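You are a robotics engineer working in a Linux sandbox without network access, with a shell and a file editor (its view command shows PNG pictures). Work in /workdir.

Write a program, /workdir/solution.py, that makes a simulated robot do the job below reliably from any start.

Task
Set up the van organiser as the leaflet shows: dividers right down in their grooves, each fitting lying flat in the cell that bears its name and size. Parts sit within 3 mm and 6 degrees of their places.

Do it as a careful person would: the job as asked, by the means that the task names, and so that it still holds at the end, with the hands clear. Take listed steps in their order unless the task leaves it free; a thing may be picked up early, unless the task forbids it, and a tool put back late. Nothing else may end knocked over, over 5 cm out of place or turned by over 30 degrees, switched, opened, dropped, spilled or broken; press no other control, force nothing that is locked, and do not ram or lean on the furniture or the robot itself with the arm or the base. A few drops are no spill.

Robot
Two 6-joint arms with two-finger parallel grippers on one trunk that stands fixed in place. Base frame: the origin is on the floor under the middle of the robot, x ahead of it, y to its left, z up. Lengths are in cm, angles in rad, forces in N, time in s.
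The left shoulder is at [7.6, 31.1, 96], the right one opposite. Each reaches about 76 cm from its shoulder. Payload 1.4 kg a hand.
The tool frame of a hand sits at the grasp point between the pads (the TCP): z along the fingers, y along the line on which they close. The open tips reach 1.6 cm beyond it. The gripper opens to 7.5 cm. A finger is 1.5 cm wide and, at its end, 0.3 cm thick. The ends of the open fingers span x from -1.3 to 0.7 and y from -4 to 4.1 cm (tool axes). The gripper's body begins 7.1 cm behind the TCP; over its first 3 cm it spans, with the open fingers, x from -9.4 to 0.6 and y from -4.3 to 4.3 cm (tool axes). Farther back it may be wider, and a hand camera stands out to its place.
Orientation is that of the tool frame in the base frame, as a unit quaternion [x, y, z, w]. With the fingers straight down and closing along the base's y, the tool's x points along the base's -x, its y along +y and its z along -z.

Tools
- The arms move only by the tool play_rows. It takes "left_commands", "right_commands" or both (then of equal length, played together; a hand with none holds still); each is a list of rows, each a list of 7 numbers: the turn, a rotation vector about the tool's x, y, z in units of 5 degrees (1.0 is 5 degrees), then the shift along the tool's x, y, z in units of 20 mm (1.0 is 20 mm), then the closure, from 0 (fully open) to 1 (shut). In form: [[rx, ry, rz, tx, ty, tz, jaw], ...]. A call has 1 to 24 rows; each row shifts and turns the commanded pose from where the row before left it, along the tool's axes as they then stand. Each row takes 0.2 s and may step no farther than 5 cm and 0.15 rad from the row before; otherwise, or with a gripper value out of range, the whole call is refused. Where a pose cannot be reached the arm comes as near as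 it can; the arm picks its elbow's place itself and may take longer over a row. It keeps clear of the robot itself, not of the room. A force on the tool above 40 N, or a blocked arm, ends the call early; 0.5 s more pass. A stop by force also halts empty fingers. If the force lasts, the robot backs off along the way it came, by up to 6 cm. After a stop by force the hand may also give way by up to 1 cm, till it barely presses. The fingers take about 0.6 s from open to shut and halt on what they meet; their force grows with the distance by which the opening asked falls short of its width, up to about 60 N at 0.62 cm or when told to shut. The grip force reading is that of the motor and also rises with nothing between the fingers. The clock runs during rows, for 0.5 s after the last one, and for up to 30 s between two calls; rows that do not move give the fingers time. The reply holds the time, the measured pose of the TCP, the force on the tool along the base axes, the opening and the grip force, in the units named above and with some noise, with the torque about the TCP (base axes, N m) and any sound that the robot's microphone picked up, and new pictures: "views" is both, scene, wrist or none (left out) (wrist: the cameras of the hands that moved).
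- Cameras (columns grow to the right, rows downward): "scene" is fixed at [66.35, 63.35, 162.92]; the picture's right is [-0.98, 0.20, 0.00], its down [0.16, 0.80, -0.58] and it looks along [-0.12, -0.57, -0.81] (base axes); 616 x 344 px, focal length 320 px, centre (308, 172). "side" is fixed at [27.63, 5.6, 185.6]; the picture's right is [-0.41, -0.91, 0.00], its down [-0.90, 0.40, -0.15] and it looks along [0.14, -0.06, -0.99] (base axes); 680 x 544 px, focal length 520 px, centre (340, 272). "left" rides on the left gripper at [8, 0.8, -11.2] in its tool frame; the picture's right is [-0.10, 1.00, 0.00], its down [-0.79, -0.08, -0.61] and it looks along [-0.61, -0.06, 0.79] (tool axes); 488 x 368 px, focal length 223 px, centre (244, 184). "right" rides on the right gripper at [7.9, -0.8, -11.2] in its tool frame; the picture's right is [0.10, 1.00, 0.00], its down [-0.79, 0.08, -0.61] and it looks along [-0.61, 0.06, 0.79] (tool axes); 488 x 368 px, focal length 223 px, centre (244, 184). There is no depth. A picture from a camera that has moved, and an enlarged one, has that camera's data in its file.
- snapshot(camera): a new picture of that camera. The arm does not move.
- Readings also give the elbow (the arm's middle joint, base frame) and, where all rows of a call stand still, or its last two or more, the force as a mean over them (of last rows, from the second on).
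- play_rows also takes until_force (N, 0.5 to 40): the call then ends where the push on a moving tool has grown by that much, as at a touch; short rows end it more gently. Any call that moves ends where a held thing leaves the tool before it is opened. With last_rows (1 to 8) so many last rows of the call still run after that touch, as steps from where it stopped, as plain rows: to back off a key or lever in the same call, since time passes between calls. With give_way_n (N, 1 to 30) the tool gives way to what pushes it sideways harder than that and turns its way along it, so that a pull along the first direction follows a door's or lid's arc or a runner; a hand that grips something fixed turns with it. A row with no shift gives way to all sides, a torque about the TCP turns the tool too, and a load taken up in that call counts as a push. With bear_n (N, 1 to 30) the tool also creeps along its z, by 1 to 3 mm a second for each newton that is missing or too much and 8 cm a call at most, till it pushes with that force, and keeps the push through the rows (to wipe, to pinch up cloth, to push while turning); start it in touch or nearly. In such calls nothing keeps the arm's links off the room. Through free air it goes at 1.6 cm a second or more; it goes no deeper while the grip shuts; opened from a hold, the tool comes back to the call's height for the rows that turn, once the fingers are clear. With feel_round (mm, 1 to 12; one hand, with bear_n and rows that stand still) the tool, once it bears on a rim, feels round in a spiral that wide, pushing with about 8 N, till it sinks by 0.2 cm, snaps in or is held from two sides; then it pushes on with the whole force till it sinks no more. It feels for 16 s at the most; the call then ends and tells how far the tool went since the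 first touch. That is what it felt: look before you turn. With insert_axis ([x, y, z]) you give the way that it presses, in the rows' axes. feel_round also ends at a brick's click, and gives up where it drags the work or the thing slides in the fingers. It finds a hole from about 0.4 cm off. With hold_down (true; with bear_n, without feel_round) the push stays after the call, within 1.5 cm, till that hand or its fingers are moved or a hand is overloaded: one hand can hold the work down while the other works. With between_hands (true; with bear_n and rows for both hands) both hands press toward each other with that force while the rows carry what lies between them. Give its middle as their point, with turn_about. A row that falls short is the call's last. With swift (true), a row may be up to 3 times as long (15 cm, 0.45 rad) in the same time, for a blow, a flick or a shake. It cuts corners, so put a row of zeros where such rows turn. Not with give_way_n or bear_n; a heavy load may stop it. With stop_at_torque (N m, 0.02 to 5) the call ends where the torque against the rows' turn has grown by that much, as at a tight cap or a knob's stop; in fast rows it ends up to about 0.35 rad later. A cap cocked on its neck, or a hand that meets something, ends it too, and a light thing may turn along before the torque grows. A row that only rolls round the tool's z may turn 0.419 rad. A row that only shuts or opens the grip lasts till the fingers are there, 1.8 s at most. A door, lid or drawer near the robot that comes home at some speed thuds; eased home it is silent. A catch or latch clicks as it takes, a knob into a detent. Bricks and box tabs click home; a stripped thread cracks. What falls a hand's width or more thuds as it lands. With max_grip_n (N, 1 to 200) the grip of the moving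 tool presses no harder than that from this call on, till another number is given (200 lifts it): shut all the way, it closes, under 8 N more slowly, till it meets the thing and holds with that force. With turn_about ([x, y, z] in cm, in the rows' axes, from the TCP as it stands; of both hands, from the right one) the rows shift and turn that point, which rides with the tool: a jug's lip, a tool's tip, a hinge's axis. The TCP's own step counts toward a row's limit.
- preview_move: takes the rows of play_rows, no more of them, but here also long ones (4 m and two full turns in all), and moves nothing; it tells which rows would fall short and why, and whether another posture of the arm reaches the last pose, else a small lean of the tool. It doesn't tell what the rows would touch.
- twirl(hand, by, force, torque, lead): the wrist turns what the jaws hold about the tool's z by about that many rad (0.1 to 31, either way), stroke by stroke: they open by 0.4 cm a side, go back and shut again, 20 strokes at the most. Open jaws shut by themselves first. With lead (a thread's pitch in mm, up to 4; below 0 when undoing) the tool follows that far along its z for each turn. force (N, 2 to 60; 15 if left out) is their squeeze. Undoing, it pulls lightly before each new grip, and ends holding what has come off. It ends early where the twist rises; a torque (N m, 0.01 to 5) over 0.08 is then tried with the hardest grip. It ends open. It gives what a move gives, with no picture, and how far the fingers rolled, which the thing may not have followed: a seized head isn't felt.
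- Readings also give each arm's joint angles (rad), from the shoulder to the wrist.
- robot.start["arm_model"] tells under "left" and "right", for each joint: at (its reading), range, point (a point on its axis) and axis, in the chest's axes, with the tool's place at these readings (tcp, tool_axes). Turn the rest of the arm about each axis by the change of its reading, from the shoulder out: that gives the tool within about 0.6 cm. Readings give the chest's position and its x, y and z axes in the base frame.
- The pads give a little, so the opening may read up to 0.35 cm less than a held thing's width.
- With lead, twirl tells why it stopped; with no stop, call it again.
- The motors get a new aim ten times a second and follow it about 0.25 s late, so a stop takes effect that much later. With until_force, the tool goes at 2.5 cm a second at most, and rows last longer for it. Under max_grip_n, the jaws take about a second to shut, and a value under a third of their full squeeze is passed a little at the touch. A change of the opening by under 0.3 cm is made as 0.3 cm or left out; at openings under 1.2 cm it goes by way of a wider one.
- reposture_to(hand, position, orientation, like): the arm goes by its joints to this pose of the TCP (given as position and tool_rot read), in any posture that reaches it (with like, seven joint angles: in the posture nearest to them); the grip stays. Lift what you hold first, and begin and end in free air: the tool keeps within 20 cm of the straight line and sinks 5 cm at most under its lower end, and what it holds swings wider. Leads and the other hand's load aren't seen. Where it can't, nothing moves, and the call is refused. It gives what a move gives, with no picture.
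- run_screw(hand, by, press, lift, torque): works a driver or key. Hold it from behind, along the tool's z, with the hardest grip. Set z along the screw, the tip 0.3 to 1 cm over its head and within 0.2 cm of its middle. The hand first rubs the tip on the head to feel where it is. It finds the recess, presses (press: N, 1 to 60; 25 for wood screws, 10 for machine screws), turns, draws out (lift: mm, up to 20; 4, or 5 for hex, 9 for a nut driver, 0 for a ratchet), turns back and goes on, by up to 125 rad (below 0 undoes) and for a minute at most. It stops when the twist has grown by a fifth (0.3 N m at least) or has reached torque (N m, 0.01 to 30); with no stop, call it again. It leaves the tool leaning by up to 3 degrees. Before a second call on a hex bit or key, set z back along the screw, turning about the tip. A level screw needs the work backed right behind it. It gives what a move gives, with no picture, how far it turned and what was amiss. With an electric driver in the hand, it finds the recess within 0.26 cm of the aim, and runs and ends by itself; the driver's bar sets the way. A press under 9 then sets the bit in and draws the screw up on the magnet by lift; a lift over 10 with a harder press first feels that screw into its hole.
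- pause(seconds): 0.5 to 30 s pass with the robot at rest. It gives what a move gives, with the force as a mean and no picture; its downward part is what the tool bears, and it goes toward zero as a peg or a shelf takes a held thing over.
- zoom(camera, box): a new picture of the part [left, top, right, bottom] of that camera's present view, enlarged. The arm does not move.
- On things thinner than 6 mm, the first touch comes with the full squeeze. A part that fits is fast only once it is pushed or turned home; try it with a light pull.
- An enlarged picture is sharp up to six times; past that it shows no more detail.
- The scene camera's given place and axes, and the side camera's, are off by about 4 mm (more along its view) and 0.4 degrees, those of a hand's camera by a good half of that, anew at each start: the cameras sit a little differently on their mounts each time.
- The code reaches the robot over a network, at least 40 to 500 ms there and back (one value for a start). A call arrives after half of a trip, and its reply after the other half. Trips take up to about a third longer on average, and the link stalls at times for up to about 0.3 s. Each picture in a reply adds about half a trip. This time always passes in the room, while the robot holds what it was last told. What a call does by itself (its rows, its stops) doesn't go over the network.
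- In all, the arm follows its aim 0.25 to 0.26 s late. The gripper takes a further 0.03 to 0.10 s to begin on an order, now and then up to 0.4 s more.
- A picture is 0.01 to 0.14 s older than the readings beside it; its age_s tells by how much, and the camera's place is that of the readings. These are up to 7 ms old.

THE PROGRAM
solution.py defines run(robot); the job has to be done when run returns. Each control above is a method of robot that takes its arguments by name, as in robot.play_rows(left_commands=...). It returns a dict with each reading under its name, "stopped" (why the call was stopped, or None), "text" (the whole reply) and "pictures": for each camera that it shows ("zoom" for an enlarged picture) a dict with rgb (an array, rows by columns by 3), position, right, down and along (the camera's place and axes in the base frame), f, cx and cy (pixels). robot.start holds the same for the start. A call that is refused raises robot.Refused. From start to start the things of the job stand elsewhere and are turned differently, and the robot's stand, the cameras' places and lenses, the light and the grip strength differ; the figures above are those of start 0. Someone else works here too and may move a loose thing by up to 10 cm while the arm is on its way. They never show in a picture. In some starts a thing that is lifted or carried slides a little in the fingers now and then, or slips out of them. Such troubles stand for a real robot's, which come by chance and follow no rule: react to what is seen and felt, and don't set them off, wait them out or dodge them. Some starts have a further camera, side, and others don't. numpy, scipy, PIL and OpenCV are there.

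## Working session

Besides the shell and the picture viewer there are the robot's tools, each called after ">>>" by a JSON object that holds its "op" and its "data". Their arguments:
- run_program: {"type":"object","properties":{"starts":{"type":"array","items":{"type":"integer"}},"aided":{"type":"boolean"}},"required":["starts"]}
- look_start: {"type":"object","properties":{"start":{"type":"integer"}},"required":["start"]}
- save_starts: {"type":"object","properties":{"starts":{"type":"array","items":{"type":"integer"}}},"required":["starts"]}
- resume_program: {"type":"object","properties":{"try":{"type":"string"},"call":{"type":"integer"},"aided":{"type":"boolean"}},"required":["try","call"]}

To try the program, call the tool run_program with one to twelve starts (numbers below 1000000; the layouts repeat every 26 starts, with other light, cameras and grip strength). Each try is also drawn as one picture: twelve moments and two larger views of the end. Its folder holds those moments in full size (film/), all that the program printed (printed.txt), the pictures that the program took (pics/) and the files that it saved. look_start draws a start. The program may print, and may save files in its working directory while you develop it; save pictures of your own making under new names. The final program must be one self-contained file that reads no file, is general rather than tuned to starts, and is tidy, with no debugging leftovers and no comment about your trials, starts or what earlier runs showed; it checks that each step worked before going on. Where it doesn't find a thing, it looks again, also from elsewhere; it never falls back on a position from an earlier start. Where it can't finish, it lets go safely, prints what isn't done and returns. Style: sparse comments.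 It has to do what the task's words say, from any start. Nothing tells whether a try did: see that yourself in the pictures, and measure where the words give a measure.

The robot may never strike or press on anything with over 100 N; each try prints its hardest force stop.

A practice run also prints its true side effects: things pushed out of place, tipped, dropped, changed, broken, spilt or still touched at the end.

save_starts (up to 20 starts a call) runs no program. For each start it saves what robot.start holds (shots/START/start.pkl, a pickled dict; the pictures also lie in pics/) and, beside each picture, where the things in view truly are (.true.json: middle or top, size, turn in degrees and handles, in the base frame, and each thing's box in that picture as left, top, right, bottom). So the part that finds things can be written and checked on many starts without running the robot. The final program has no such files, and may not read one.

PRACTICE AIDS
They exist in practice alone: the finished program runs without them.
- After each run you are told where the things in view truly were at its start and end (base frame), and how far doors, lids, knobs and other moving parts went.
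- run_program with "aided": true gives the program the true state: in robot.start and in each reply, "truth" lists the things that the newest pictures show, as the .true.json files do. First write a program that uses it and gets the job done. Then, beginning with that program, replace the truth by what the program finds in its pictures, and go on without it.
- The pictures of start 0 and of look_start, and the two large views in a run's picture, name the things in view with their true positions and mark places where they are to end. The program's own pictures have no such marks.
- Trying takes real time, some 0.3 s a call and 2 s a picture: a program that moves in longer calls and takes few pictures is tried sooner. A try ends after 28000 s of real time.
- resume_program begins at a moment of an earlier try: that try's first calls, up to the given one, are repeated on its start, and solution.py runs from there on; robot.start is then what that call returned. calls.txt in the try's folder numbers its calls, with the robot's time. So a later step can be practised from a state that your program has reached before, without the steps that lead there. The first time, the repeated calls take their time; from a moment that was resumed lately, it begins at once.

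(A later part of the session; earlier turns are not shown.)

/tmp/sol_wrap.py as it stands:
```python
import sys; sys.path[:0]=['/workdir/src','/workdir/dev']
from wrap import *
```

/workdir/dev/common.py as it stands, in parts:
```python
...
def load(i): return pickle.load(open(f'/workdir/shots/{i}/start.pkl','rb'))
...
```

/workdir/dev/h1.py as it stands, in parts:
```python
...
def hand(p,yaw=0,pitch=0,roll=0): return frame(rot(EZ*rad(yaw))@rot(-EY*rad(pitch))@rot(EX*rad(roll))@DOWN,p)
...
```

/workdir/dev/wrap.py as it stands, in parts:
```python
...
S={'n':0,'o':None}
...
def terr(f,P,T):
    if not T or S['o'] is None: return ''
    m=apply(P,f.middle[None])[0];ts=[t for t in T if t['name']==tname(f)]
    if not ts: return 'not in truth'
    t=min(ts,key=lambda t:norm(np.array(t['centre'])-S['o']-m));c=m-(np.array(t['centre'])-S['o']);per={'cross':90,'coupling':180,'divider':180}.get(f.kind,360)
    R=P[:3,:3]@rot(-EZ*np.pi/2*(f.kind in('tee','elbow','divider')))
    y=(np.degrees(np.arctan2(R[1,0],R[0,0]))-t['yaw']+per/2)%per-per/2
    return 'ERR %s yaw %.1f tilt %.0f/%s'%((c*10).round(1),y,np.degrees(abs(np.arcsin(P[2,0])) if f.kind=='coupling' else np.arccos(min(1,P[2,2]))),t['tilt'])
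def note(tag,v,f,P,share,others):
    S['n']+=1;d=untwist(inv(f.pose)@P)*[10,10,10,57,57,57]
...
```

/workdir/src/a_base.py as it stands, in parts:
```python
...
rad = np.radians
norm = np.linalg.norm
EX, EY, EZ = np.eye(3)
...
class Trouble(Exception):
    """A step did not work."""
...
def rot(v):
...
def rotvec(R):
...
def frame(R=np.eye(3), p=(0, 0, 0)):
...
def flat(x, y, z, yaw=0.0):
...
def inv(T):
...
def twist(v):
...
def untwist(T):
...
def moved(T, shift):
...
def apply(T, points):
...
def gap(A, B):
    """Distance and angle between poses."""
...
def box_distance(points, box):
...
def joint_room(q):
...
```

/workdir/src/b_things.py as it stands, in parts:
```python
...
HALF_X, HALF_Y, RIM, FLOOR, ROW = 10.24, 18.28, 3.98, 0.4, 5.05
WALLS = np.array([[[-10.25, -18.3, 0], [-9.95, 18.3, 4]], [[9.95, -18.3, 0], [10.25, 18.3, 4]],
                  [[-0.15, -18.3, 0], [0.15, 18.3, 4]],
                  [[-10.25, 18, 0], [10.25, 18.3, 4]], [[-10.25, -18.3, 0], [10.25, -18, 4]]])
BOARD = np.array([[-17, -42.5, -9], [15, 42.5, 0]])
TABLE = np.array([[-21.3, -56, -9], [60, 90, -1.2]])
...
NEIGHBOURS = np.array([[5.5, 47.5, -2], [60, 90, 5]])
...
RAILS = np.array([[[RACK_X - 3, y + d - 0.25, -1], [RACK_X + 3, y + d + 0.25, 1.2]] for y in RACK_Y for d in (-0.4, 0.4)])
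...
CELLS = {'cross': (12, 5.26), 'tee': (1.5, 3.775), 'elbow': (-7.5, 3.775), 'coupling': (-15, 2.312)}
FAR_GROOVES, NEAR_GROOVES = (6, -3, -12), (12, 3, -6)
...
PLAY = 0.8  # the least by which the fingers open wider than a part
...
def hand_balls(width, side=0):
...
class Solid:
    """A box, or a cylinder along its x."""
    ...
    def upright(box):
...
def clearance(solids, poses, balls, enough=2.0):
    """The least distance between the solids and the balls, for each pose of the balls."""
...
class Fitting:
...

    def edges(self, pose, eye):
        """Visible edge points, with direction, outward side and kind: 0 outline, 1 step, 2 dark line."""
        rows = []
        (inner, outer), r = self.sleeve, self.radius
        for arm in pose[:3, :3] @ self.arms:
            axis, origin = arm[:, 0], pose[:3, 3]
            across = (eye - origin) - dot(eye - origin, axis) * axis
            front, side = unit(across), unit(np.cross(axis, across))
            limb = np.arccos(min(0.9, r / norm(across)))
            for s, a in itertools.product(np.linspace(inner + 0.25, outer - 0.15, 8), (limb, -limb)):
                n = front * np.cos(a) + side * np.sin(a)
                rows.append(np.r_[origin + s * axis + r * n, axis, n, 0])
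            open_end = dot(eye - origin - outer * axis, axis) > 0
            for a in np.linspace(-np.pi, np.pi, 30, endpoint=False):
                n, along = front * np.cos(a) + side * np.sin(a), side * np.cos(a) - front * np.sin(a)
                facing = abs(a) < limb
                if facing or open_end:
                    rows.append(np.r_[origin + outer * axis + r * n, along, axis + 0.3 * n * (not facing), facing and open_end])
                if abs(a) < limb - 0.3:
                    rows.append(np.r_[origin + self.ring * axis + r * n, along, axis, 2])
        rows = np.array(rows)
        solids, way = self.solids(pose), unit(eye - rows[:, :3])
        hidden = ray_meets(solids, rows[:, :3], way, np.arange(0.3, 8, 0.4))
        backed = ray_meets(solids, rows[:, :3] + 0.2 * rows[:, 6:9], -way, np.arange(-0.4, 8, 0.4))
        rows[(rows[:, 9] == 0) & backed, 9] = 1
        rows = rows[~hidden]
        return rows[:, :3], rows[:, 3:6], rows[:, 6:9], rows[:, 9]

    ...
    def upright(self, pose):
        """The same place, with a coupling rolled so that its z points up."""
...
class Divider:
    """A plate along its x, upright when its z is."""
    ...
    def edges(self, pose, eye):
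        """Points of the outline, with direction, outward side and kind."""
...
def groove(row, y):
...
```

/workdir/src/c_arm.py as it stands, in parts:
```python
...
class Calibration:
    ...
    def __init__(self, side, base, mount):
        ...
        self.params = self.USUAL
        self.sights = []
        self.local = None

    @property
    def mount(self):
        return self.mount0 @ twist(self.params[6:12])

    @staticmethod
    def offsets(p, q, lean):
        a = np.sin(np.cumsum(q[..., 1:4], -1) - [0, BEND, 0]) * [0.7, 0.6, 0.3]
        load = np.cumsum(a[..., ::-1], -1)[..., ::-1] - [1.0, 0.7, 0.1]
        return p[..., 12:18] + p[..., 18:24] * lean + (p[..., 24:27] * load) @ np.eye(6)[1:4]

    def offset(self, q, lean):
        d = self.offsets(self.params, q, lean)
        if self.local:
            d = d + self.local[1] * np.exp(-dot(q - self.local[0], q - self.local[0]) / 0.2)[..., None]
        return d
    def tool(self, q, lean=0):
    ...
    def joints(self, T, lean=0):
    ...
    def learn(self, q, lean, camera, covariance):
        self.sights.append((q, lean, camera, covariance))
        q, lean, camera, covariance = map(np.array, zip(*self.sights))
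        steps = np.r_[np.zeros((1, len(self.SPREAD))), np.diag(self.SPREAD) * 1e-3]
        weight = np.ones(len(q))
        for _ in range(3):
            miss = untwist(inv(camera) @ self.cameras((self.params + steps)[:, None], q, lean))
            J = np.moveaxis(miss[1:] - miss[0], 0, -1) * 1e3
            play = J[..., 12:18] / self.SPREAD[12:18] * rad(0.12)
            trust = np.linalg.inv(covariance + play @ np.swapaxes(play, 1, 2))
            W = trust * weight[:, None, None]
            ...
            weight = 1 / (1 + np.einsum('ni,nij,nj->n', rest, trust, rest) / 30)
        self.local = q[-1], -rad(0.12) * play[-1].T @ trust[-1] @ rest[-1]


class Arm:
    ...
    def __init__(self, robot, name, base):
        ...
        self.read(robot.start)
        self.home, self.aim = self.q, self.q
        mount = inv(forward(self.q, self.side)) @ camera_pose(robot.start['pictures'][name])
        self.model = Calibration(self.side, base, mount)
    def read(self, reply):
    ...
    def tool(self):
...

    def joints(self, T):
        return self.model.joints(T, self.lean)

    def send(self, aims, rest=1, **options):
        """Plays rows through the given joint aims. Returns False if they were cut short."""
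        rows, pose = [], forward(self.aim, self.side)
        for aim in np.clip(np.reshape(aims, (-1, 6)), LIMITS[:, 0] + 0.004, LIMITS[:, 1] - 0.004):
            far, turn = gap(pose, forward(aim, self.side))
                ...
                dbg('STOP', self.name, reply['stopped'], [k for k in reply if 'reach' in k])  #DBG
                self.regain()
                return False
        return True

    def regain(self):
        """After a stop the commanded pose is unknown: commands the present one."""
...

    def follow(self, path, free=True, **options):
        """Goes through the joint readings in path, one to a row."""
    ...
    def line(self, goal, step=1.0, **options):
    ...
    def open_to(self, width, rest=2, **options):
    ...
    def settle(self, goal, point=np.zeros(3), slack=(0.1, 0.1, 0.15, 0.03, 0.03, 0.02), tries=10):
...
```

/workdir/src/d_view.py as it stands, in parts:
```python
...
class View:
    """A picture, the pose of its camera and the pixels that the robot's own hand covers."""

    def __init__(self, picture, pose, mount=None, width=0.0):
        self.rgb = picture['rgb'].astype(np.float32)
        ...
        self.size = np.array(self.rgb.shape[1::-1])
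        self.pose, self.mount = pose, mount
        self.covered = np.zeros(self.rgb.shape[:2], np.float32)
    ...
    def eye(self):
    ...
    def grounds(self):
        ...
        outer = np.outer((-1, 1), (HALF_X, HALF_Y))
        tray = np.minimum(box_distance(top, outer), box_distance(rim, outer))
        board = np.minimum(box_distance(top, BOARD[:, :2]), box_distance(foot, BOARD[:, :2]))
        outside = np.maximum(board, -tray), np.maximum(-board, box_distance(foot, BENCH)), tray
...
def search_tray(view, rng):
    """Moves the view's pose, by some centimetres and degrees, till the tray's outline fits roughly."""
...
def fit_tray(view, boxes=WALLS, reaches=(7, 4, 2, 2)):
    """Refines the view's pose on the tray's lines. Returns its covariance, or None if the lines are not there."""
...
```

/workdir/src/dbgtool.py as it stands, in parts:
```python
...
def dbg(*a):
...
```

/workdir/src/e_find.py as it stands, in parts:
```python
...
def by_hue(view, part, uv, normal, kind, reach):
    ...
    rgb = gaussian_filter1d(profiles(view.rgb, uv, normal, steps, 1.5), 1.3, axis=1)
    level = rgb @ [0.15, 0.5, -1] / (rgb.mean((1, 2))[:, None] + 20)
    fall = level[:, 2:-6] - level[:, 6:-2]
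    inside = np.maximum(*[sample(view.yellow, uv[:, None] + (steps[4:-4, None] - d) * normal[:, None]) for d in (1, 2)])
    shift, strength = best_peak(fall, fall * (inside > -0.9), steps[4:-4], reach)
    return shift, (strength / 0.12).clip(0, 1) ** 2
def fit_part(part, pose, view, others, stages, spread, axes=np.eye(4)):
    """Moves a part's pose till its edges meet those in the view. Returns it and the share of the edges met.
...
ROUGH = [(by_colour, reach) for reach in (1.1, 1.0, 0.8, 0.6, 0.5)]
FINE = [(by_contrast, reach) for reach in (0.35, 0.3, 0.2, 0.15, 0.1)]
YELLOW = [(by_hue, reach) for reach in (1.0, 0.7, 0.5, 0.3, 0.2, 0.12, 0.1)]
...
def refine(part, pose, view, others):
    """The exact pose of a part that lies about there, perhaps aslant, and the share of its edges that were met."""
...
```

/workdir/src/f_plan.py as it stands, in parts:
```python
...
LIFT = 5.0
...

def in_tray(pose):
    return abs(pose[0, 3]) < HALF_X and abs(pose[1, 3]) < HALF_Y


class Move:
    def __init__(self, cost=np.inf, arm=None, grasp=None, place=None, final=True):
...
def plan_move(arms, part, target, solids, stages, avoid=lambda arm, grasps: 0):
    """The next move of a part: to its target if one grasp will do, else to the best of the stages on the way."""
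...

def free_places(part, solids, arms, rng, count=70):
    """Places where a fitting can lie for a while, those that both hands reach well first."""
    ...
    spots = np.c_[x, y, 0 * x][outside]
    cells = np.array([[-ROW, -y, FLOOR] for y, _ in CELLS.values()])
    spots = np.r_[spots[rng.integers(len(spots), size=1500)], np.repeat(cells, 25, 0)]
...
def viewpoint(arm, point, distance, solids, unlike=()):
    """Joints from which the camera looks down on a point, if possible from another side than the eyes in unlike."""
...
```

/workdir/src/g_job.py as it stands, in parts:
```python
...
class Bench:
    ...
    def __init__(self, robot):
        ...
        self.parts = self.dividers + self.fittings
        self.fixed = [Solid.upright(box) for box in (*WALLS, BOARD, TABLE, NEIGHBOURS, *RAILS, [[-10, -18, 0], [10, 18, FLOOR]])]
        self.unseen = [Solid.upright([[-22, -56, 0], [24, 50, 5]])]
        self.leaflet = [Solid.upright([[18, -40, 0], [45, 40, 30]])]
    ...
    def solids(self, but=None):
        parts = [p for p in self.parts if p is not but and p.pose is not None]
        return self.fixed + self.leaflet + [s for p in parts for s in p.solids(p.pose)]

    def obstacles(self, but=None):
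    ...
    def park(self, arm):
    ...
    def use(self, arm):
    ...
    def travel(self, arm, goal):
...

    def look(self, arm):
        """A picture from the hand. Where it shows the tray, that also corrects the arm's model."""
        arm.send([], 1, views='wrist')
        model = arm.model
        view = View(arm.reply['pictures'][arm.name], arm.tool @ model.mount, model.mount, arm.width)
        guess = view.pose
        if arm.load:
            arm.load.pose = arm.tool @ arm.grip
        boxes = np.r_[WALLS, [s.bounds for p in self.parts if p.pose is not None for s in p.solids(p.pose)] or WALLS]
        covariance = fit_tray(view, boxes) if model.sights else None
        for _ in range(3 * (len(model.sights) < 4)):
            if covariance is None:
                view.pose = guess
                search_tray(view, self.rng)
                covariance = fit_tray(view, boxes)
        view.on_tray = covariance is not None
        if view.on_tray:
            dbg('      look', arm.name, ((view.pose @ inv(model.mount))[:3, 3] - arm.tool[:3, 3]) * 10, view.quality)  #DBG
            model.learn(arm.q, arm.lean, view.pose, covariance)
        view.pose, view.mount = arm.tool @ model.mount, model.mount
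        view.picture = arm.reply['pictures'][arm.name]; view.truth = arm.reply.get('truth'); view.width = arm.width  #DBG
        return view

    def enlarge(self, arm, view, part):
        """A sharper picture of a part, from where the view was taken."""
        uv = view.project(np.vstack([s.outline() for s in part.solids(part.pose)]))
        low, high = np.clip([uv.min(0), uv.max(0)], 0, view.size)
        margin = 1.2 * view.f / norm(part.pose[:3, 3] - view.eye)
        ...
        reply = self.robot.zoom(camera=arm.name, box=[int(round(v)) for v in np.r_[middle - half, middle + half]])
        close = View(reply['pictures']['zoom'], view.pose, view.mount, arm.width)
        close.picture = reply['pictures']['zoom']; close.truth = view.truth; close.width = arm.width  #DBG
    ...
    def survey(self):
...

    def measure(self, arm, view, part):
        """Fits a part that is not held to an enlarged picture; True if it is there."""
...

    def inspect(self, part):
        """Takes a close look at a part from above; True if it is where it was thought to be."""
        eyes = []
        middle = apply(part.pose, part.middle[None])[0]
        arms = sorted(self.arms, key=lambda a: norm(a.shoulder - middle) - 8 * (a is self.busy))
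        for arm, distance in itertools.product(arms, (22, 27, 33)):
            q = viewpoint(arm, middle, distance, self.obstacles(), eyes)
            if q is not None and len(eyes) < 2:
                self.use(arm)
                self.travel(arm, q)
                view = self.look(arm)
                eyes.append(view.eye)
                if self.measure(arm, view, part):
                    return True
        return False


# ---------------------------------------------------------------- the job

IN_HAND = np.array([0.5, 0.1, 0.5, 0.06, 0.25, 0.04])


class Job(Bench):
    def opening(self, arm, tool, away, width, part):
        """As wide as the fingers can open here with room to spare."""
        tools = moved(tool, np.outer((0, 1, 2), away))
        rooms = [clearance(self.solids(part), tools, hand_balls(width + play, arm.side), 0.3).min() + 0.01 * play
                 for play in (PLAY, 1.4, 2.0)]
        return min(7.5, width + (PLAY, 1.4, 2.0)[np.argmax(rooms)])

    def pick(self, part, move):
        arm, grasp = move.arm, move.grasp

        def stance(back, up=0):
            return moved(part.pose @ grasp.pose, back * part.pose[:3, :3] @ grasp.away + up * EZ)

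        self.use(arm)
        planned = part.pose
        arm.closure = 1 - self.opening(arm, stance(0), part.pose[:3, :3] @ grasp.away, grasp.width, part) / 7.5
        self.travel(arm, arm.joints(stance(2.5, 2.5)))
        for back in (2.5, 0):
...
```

```bash
cd /workdir/dev; python3 - <<'E'
def sub(p,*pairs):
    p='/workdir/src/'+p;s=open(p).read()
    for a,b in zip(pairs[::2],pairs[1::2]):
        assert s.count(a)==1,(p,a,s.count(a));s=s.replace(a,b)
    open(p,'w').write(s)
open('/workdir/dev/ed.py','w').write('''def sub(p,*pairs):
    p='/workdir/src/'+p;s=open(p).read()
    for a,b in zip(pairs[::2],pairs[1::2]):
        assert s.count(a)==1,(p,a,s.count(a));s=s.replace(a,b)
    open(p,'w').write(s)
def cut(p,a,b,new):
    p='/workdir/src/'+p;s=open(p).read();i=s.index(a);j=s.index(b,i+1) if b else len(s)
    open(p,'w').write(s[:i]+new+s[j:])
''')
from ed import *
cut('c_arm.py','    def regain(self):','    def follow(','')
sub('c_arm.py','''                self.regain()
''','''                self.aim = self.q
''','''        self.local = q[-1], -rad(0.12) * play[-1].T @ trust[-1] @ rest[-1]
''','''        pull = trust[-1] @ rest[-1]
        self.local = q[-1], -rad(0.12) * play[-1].T @ pull
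        return pull
''')
sub('d_view.py','''    def __init__(self, picture, pose, mount=None, width=0.0):''','''    def __init__(self, picture, pose, mount=None, width=0.0, tray=np.eye(4)):''',
'self.pose, self.mount = pose, mount','self.pose, self.mount, self.tray = pose, mount, tray',
'''        tray = np.minimum(box_distance(top, outer), box_distance(rim, outer))
''','''        tray = np.minimum(*[box_distance((xy - self.tray[:2, 3]) @ self.tray[:2, :2], outer) for xy in (top, rim)])
''')
cut('b_things.py','''    def edges(self, pose, eye):
        """Points of the outline''','''    @staticmethod
    def colour(view):
        return view.yellow''','''    def edges(self, pose, eye):
        """Points of the outline (kind 0) and of the corners between lit faces (1), with direction and outward side."""
        rows, local = [], apply(inv(pose), eye[None])[0]
        for k, a, b in itertools.product(range(3), (1, -1), (1, -1)):
            along, u, v = np.roll(np.eye(3), -k, 0) * [[1], [a], [b]]
            facing = [local @ n > abs(n) @ self.HALF for n in (u, v)]
            if any(facing) and (k == 1 or not all(facing)):
                for s in np.linspace(-0.9, 0.9, (12, 8, 6)[k]) * (0.5 if k == 1 else 1):
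                    rows.append(np.r_[(s * along + u + v) * self.HALF, along, u + v * (not all(facing)), all(facing)])
        rows, R = np.array(rows), pose[:3, :3]
        return apply(pose, rows[:, :3]), rows[:, 3:6] @ R.T, rows[:, 6:9] @ R.T, rows[:, 9]

''')
sub('e_find.py','''    level = rgb @ [0.15, 0.5, -1] / (rgb.mean((1, 2))[:, None] + 20)
    fall = level[:, 2:-6] - level[:, 6:-2]
''','''    level = rgb @ [0.15, 0.5, -1] / (rgb.mean((1, 2))[:, None] + 20)
    bright = np.log(rgb[..., :2].sum(-1) + 10)
    fall = np.where(kind[:, None] == 0, level[:, 2:-6] - level[:, 6:-2], np.abs(bright[:, 2:-6] - bright[:, 6:-2]))
''')
sub('f_plan.py','''def in_tray(pose):
    return abs(pose[0, 3]) < HALF_X and abs(pose[1, 3]) < HALF_Y


''','','def free_places(part, solids, arms, rng, count=70):','def free_places(part, solids, arms, tray, rng, count=70):',
'''    cells = np.array([[-ROW, -y, FLOOR] for y, _ in CELLS.values()])''','''    cells = apply(tray, np.array([[-ROW, -y, FLOOR] for y, _ in CELLS.values()]))''')
sub('g_job.py','''        self.fixed = [Solid.upright(box) for box in (*WALLS, BOARD, TABLE, NEIGHBOURS, *RAILS, [[-10, -18, 0], [10, 18, FLOOR]])]
''','''        self.fixed = [Solid.upright(box) for box in (BOARD, TABLE, NEIGHBOURS, *RAILS)]
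        self.walls = [Solid.upright(box) for box in (*WALLS, [[-10, -18, 0], [10, 18, FLOOR]])]
        self.tray, self.slide = np.eye(4), np.zeros(3)
''','''        return self.fixed + self.leaflet + [s for p in parts for s in p.solids(p.pose)]
''','''        walls = [Solid(self.tray @ wall.pose, wall.half) for wall in self.walls]
        return self.fixed + self.leaflet + walls + [s for p in parts for s in p.solids(p.pose)]

    def in_tray(self, part):
        return part.pose is not None and (np.abs((inv(self.tray) @ part.pose)[:2, 3]) < (HALF_X, HALF_Y)).all()

    def shift_tray(self, tray):
        for part in self.parts:
            if self.in_tray(part):
                part.pose = tray @ inv(self.tray) @ part.pose
        self.tray = tray
''')
cut('g_job.py','    def look(self, arm):','    def enlarge(','''    def look(self, arm):
        """A picture from the hand. Where it shows the tray, that corrects the arm's model and the tray's place."""
        arm.send([], 1, views='wrist')
        model, picture, back = arm.model, arm.reply['pictures'][arm.name], inv(self.tray)
        guess = back @ arm.tool @ model.mount
        view = View(picture, guess, model.mount, arm.width)
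        arm.carry()
        boxes = np.r_[WALLS, [s.bounds for p in self.parts if p.pose is not None for s in p.solids(back @ p.pose)] or WALLS]
        covariance = fit_tray(view, boxes) if model.sights else None
        for _ in range(3 * (len(model.sights) < 4)):
            if covariance is None:
                view.pose = guess
                search_tray(view, self.rng)
                covariance = fit_tray(view, boxes)
        if covariance is not None:
            dbg('      look', arm.name, ((self.tray @ view.pose @ inv(model.mount))[:3, 3] - arm.tool[:3, 3]) * 10, view.quality)  #DBG
            steps = twist(np.eye(6)[[0, 1, 5]] * 1e-4)
            G = untwist(inv(view.pose) @ steps @ view.pose).T * 1e4 * self.slide
            x, y, yaw = self.slide * (G.T @ model.learn(arm.q, arm.lean, self.tray @ view.pose, covariance + G @ G.T))
            self.shift_tray(self.tray @ flat(x, y, 0, yaw))
            arm.carry()
        view = View(picture, arm.tool @ model.mount, model.mount, arm.width, self.tray)
        view.on_tray = covariance is not None
        view.picture = picture; view.truth = arm.reply.get('truth'); view.width = arm.width  #DBG
        return view

''')
sub('g_job.py',"view.pose, view.mount, arm.width)","view.pose, view.mount, arm.width, self.tray)")
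sub('c_arm.py','''    def joints(self, T):
        return self.model.joints(T, self.lean)
''','''    def joints(self, T):
        return self.model.joints(T, self.lean)

    def carry(self):
        if self.load:
            self.load.pose = self.tool @ self.grip
''')
cut('g_job.py','    def measure(self','    def inspect(','''    def measure(self, arm, view, part, known=True):
        """Fits a part that is not held to an enlarged picture. Returns the share of its edges that were met."""
        close, others = self.enlarge(arm, view, part), self.solids(part)
        if part.kind == 'divider':
            pose, share = fit_part(part, part.pose, close, others, YELLOW, np.array([0.7, 0.3, 0.2, 0.03, 0.008, 0.03]))
        elif known:
            pose, share = max((fit_part(part, part.pose, close, others, stages, NUDGED) for stages in (FINE, ROUGH[2:] + FINE)),
                              key=lambda fit: fit[1])
        else:
            pose, share = refine(part, part.pose, close, others)
        note('measure', close, part, pose, share, others)  #DBG
        if share > 0.5:
            part.pose = part.upright(pose)
        return share

''')
cut('g_job.py','    def inspect(',None,'''    def inspect(self, part):
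        """Takes a close look at a part from above; True if it is where it was thought to be."""
        eyes, best = [], (0, part.pose)
        middle = apply(part.pose, part.middle[None])[0]
        arms = sorted(self.arms, key=lambda a: norm(a.shoulder - middle) - 8 * (a is self.busy))
        for arm, distance in itertools.product(arms, (22, 19, 27, 33)):
            q = viewpoint(arm, middle, distance, self.obstacles(), eyes) if best[0] < 0.78 and len(eyes) < 2 else None
            if q is not None:
                self.use(arm)
                self.travel(arm, q)
                view = self.look(arm)
                eyes.append(view.eye)
                best = max(best, (self.measure(arm, view, part, False), part.pose), key=lambda fit: fit[0])
        part.pose = best[1]
        return best[0] > 0.5


# ---------------------------------------------------------------- the job

class Job(Bench):
    def opening(self, arm, tool, away, width, part):
        """As wide as the fingers can open here with room to spare."""
        tools = moved(tool, np.outer((0, 1, 2), away))
        rooms = [clearance(self.solids(part), tools, hand_balls(width + play, arm.side), 0.3).min() + 0.01 * play
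                 for play in (PLAY, 1.4, 2.0)]
        return min(7.5, width + (PLAY, 1.4, 2.0)[np.argmax(rooms)])

    def pick(self, part, move):
        arm, grasp, planned = move.arm, move.grasp, part.pose
        tips = apply(grasp.pose, 1.2 * EZ[None])

        def stance(back, up=0):
            """The planned grasp, following the part's place and heading but not its slant."""
            turn = rot(EZ * rotvec(part.pose[:3, :3] @ planned[:3, :3].T)[2]) @ planned[:3, :3]
            R = turn @ grasp.pose[:3, :3]
            return frame(R, apply(part.pose, tips)[0] - 1.2 * R[:, 2] + back * turn @ grasp.away + up * EZ)

        self.use(arm)
        width = self.opening(arm, stance(0), planned[:3, :3] @ grasp.away, grasp.width, part)
        arm.closure = 1 - width / 7.5
        self.travel(arm, arm.joints(stance(2.5, 2.5)))
        for back in (2.5, 0):
            if self.measure(arm, self.look(arm), part) < 0.5:
                raise Trouble(f'the {part.name} has gone')
            room = clearance(self.solids(part), stance(0)[None], hand_balls(width, arm.side))[0]
            if room < -0.2 or gap(planned, part.pose)[1] > 0.15 or joint_room(arm.joints(stance(0))) < 0.01:
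                raise Trouble(f'the {part.name} lies differently')
            if not arm.line(stance(back), 0.7):
                raise Trouble('the hand met something')
            arm.settle(stance(back), EZ, tries=4)
        dbg('    at', (untwist(inv(stance(0)) @ arm.tool) * [10, 10, 10, 57, 57, 57]).round(1))  #DBG
        arm.open_to(0)
        dbg('    shut', arm.width, grasp.width, (untwist(inv(stance(0)) @ arm.tool) * [10, 10, 10, 57, 57, 57]).round(1))  #DBG
        if not max(0.07, grasp.width - 0.5) < arm.width < grasp.width + 0.3:
            raise Trouble(f'the {part.name} was missed')
        grip = inv(arm.tool) @ part.pose
        arm.load, arm.grip = part, moved(grip, -EY * apply(grip, tips)[0, 1])
        if not arm.line(moved(arm.tool, EZ * max(2, FLOOR + LIFT + 1.5 - part.pose[2, 3]))):
            raise Trouble('the arm was stopped while lifting')

    def check_grip(self, arm):
        """Sees how the part now sits in the fingers."""
        part = arm.load
        view = self.look(arm)
        close = self.enlarge(arm, view, part)
        if part.kind == 'divider':
            stages, spread = YELLOW[2:], np.array([0.1, 0.15, 0.1, 0.03, 0.008, 0.03])
        else:
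            stages, spread = FINE, np.array([0.3, 0.1, 0.3, 0.05, 0.15, 0.04])
        pose, share = fit_part(part, part.pose, close, self.solids(part), stages, spread, inv(arm.grip) @ flat(0, 0, 1.2))
        note('grip', close, part, pose, share, self.solids(part))  #DBG
        if share > 0.4:
            arm.grip = inv(arm.tool) @ pose

    def lay(self, arm, part, place):
        def stance(up):
            return moved(place() @ inv(arm.grip), up * EZ)

        arm.line(stance(0.9), 0.7)
        self.check_grip(arm)
        arm.line(stance(0.1), 0.5)
        arm.settle(stance(0.08), apply(arm.grip, part.middle[None])[0], (0.06, 0.06, 0.08, 0.03, 0.03, 0.02))
        dbg('    down', (untwist(inv(place()) @ arm.tool @ arm.grip) * [10, 10, 10, 57, 57, 57]).round(1), arm.reply[arm.name + '_wrist_force'])  #DBG

    def slot(self, arm, part, place):
        """The near corner goes in first and up to its wall, so that the far corner clears the other wall."""
        near = -np.sign(place()[:3, 0] @ self.tray[:3, 0])
        corner = Divider.HALF * [near, 0, -1]

        def stance(depth, shift, lean):
            turn = frame(rot(EY * near * rad(lean)), corner + [near * shift, 0, RIM - FLOOR - depth])
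            return place() @ turn @ flat(*-corner) @ inv(arm.grip)

        def short(goal):
            return (apply(arm.tool, apply(arm.grip, corner[None])) - apply(goal, apply(arm.grip, corner[None])))[0]

        arm.line(stance(-0.5, -0.25, 5), 0.5)
        self.check_grip(arm)
        point = apply(arm.grip, corner[None])[0]
        arm.settle(stance(-0.3, -0.25, 5), point, (0.08, 0.06, 0.15, 0.03, 0.012, 0.012))
        for depth, shift, lean, tries in ((0.4, -0.25, 5, 2), (0.42, 0.15, 5, 2), (1.3, 0.25, 5, 0), (2.3, 0.3, 0, 0)):
            goal = stance(depth, shift, lean)
            arm.line(goal, 0.3, free=False)
            arm.settle(goal, point, (0.12, 0.15, 0.12, 0.04, 0.02, 0.02), tries)
            dbg('    slot', depth, (short(goal) * 10).round(1), (untwist(inv(goal) @ arm.tool)[3:] * 57).round(1), arm.reply[arm.name + '_wrist_force'], truly(self, arm))  #DBG

    def place(self, part, move):
        arm = move.arm
        rides = (np.abs((inv(move.tray) @ move.place)[:2, 3]) < (HALF_X, HALF_Y)).all()

        def place():
            return self.tray @ inv(move.tray) @ move.place if rides else move.place

        self.travel(arm, arm.joints(moved(place() @ inv(arm.grip), LIFT * EZ)))
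        self.check_grip(arm)
        (self.slot if part.kind == 'divider' else self.lay)(arm, part, place)
        away = place()[:3, :3] @ move.grasp.away
        arm.open_to(self.opening(arm, arm.tool, away, move.grasp.width, part))
        arm.load, part.pose = None, place()
        arm.line(moved(arm.tool, 2.5 * away), 0.7)
        arm.line(moved(arm.tool, 2.5 * EZ))
        self.measure(arm, self.look(arm), part)

    def withdraw(self, arm):
        arm.open_to(max(arm.width + 0.6, 7.5 * (1 - arm.closure)))
        arm.load = None
        if arm.tool[2, 3] < 7:
            arm.line(moved(arm.tool, EZ * (8 - arm.tool[2, 3])))

    def put(self, part):
        for attempt in range(4):
            try:
                if part.kind != 'divider' and not self.inspect(part):
                    raise Trouble('lost')
                solids = self.solids(part)
                stages = (lambda: [self.tray @ groove(-1, y) for y in (9, 6, 0, -3, -9)]) if part.kind == 'divider' else (
                    lambda: free_places(part, solids, self.arms, self.tray, self.rng))
                move = plan_move(self.arms, part, self.tray @ part.target, solids, stages)
                move.tray = self.tray
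                if move.arm is None:
                    raise Trouble('no plan')
                dbg('PUT', part.name, move.arm.name, round(move.cost, 1), move.final, 'from', part.pose[:3, 3].round(1), 'to', move.place[:3, 3].round(1), 'w', move.grasp.width, 'z', (part.pose @ move.grasp.pose)[:3, 2], move.arm.reply['clock'])  #DBG
                self.pick(part, move)
                self.place(part, move)
                if move.final:
                    return
            except Trouble as trouble:
                dbg('TROUBLE', part.name, trouble)  #DBG
                self.withdraw(self.busy)
                if str(trouble) in ('lost', 'no plan'):
                    return

    def work(self):
        self.survey()
        self.slide = np.array([1.0, 1.0, 0.05])
        grooves = [groove(1, y) for y in FAR_GROOVES[::-1]] + [groove(-1, y) for y in NEAR_GROOVES[::-1]]
        for divider, target in zip(self.dividers, grooves):
            divider.target = target
        for part in self.parts:
            if part.pose is not None:
                self.put(part)
        self.park(self.busy)


def run(robot):
    Job(robot).work()
''')
sub('e_find.py','LOOSE = ','NUDGED = np.array([0.6, 0.6, 0.25, 0.04, 0.04, 0.15])\nLOOSE = ')
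E
cat >> wrap.py <<'E'
def truly(job,arm):
    T=arm.reply.get('truth')
    if not T or not arm.load: return ''
    arm.carry();return terr(arm.load,arm.load.pose,T)
builtins.truly=truly
E
python3 - <<'E'
p='/workdir/dev/wrap.py';s=open(p).read()
s=s.replace('''c=m-(np.array(t['centre'])-S['o']);''','''c=m-(np.array(t['centre'])-S['o']);tr=[u for u in T if u['name']=='van organiser'];J=S['job'];w=''
    if tr and J.in_tray(f): dt=J.tray[:2,3]-(np.array(tr[0]['centre'])-S['o'])[:2];w=' tray %s %.1f/%.0f'%((dt*10).round(1),np.degrees(np.arctan2(J.tray[1,0],J.tray[0,0])),tr[0]['yaw']+90)
    ''').replace("t['tilt'])\ndef note","t['tilt'])+w\ndef note")
open(p,'w').write(s)
E
cp /tmp/sol_wrap.py /workdir/solution.py; cd /workdir; python3 -c "import solution"
```

```text
(no output)
```

>>> {"op": "run_program", "data": {"starts": [4,9], "aided": true}}

```text
start 4: the program ran to its end; ended at 1178 s after 760 calls; force stops 0; side effects: none; picture: runs/014_start4/film.png
truly, at the start (base frame, cm): large cross middle [41.9, -33.0, 74.5], turned -25.0 degrees; yellow divider middle [47.8, 37.0, 75.0], turned -90.0 degrees; large tee middle [54.3, -43.5, 74.5], turned 79.0 degrees; yellow divider middle [47.8, 33.6, 75.0], turned -90.0 degrees; large elbow middle [68.2, 23.8, 74.5], turned 106.0 degrees; yellow divider middle [47.8, 30.2, 75.0], turned -90.0 degrees; large coupling middle [46.5, -43.9, 74.5], turned -80.0 degrees; small coupling middle [65.9, 29.9, 74.2], turned 35.0 degrees; yellow divider middle [47.8, 26.8, 75.0], turned -90.0 degrees; small elbow middle [72.6, -37.7, 73.7], turned -6.0 degrees; yellow divider middle [47.8, 23.4, 75.0], turned -90.0 degrees; small tee middle [65.8, -39.5, 74.2], turned -82.0 degrees; yellow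 divider middle [47.8, 20.0, 75.0], turned -90.0 degrees; small cross middle [38.3, -12.2, 73.8], turned 136.0 degrees; van organiser middle [56.3, -3.0, 75.2], turned -90.0 degrees; organiser kit board middle [55.3, -3.0, 73.2], turned -90.0 degrees
truly, at the end (base frame, cm): large cross middle [61.7, 8.6, 74.9], turned -91.0 degrees; yellow divider middle [51.2, 8.7, 75.4], turned -89.0 degrees; large tee middle [61.3, -1.6, 74.9], turned -89.0 degrees; yellow divider middle [51.4, -0.3, 75.4], turned -89.0 degrees; large elbow middle [61.4, -10.8, 74.9], turned -90.0 degrees; yellow divider middle [51.5, -10.8, 75.1], turned -89.0 degrees; large coupling middle [61.2, -18.2, 74.9], turned 1.0 degrees; small coupling middle [50.9, 11.8, 74.6], turned 1.0 degrees; yellow divider middle [61.4, 2.8, 75.4], turned -90.0 degrees; small elbow middle [51.3, 4.2, 74.6], turned -90.0 degrees; yellow divider middle [61.5, -6.2, 75.4], turned -90.0 degrees; small tee middle [51.4, -4.8, 74.6], turned -89.0 degrees; yellow divider middle [61.5, -15.2, 75.4], turned -89.0 degrees; small cross middle [51.5, -17.3, 74.6], turned 179.0 degrees

start 9: the program ran to its end; ended at 1079 s after 707 calls; force stops 0; side effects: van large coupling on the floor; picture: runs/014_start9/film.png
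truly, at the start (base frame, cm): large cross middle [43.3, -29.2, 74.5], turned -40.0 degrees; yellow divider middle [47.8, 37.0, 75.0], turned -90.0 degrees; large tee middle [50.9, -40.7, 74.5], turned -155.0 degrees; yellow divider middle [47.8, 33.6, 75.0], turned -90.0 degrees; large elbow middle [61.1, 26.2, 74.5], turned 152.0 degrees; yellow divider middle [47.8, 30.2, 75.0], turned -90.0 degrees; large coupling middle [38.2, -39.2, 74.2], turned -159.0 degrees; small coupling middle [69.4, 31.2, 74.2], turned -3.0 degrees; yellow divider middle [47.8, 26.8, 75.0], turned -90.0 degrees; small elbow middle [65.6, -33.2, 74.2], turned -12.0 degrees; yellow divider middle [47.8, 23.4, 75.0], turned -90.0 degrees; small tee middle [75.3, -33.2, 73.0], turned 12.0 degrees; yellow divider middle [47.8, 20.0, 75.0], turned -90.0 degrees; small cross middle [60.8, -41.7, 74.2], turned -179.0 degrees; blue thermometer middle [64.8, 47.4, 74.3], turned -90.0 degrees
truly, at the end (base frame, cm): large cross middle [60.9, 8.9, 74.9], turned -89.0 degrees; yellow divider middle [50.8, 8.8, 75.4], turned -89.0 degrees; large tee middle [61.1, -1.5, 74.9], turned -89.0 degrees; yellow divider middle [50.9, -0.2, 75.4], turned -89.0 degrees; large elbow middle [60.9, -11.0, 74.9], turned -88.0 degrees; yellow divider middle [50.9, -9.2, 75.4], turned -89.0 degrees; large coupling middle [18.2, -38.2, 1.3], turned 101.0 degrees; small coupling middle [50.4, 12.0, 74.6], turned 2.0 degrees; yellow divider middle [60.9, 2.9, 75.4], turned -89.0 degrees; small elbow middle [50.9, 4.3, 74.6], turned -89.0 degrees; yellow divider middle [61.1, -6.1, 75.4], turned -89.0 degrees; small tee middle [50.9, -4.6, 74.6], turned -89.0 degrees; yellow divider middle [61.1, -15.1, 75.4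], turned -90.0 degrees; small cross middle [51.0, -15.1, 74.6], turned -89.0 degrees
```

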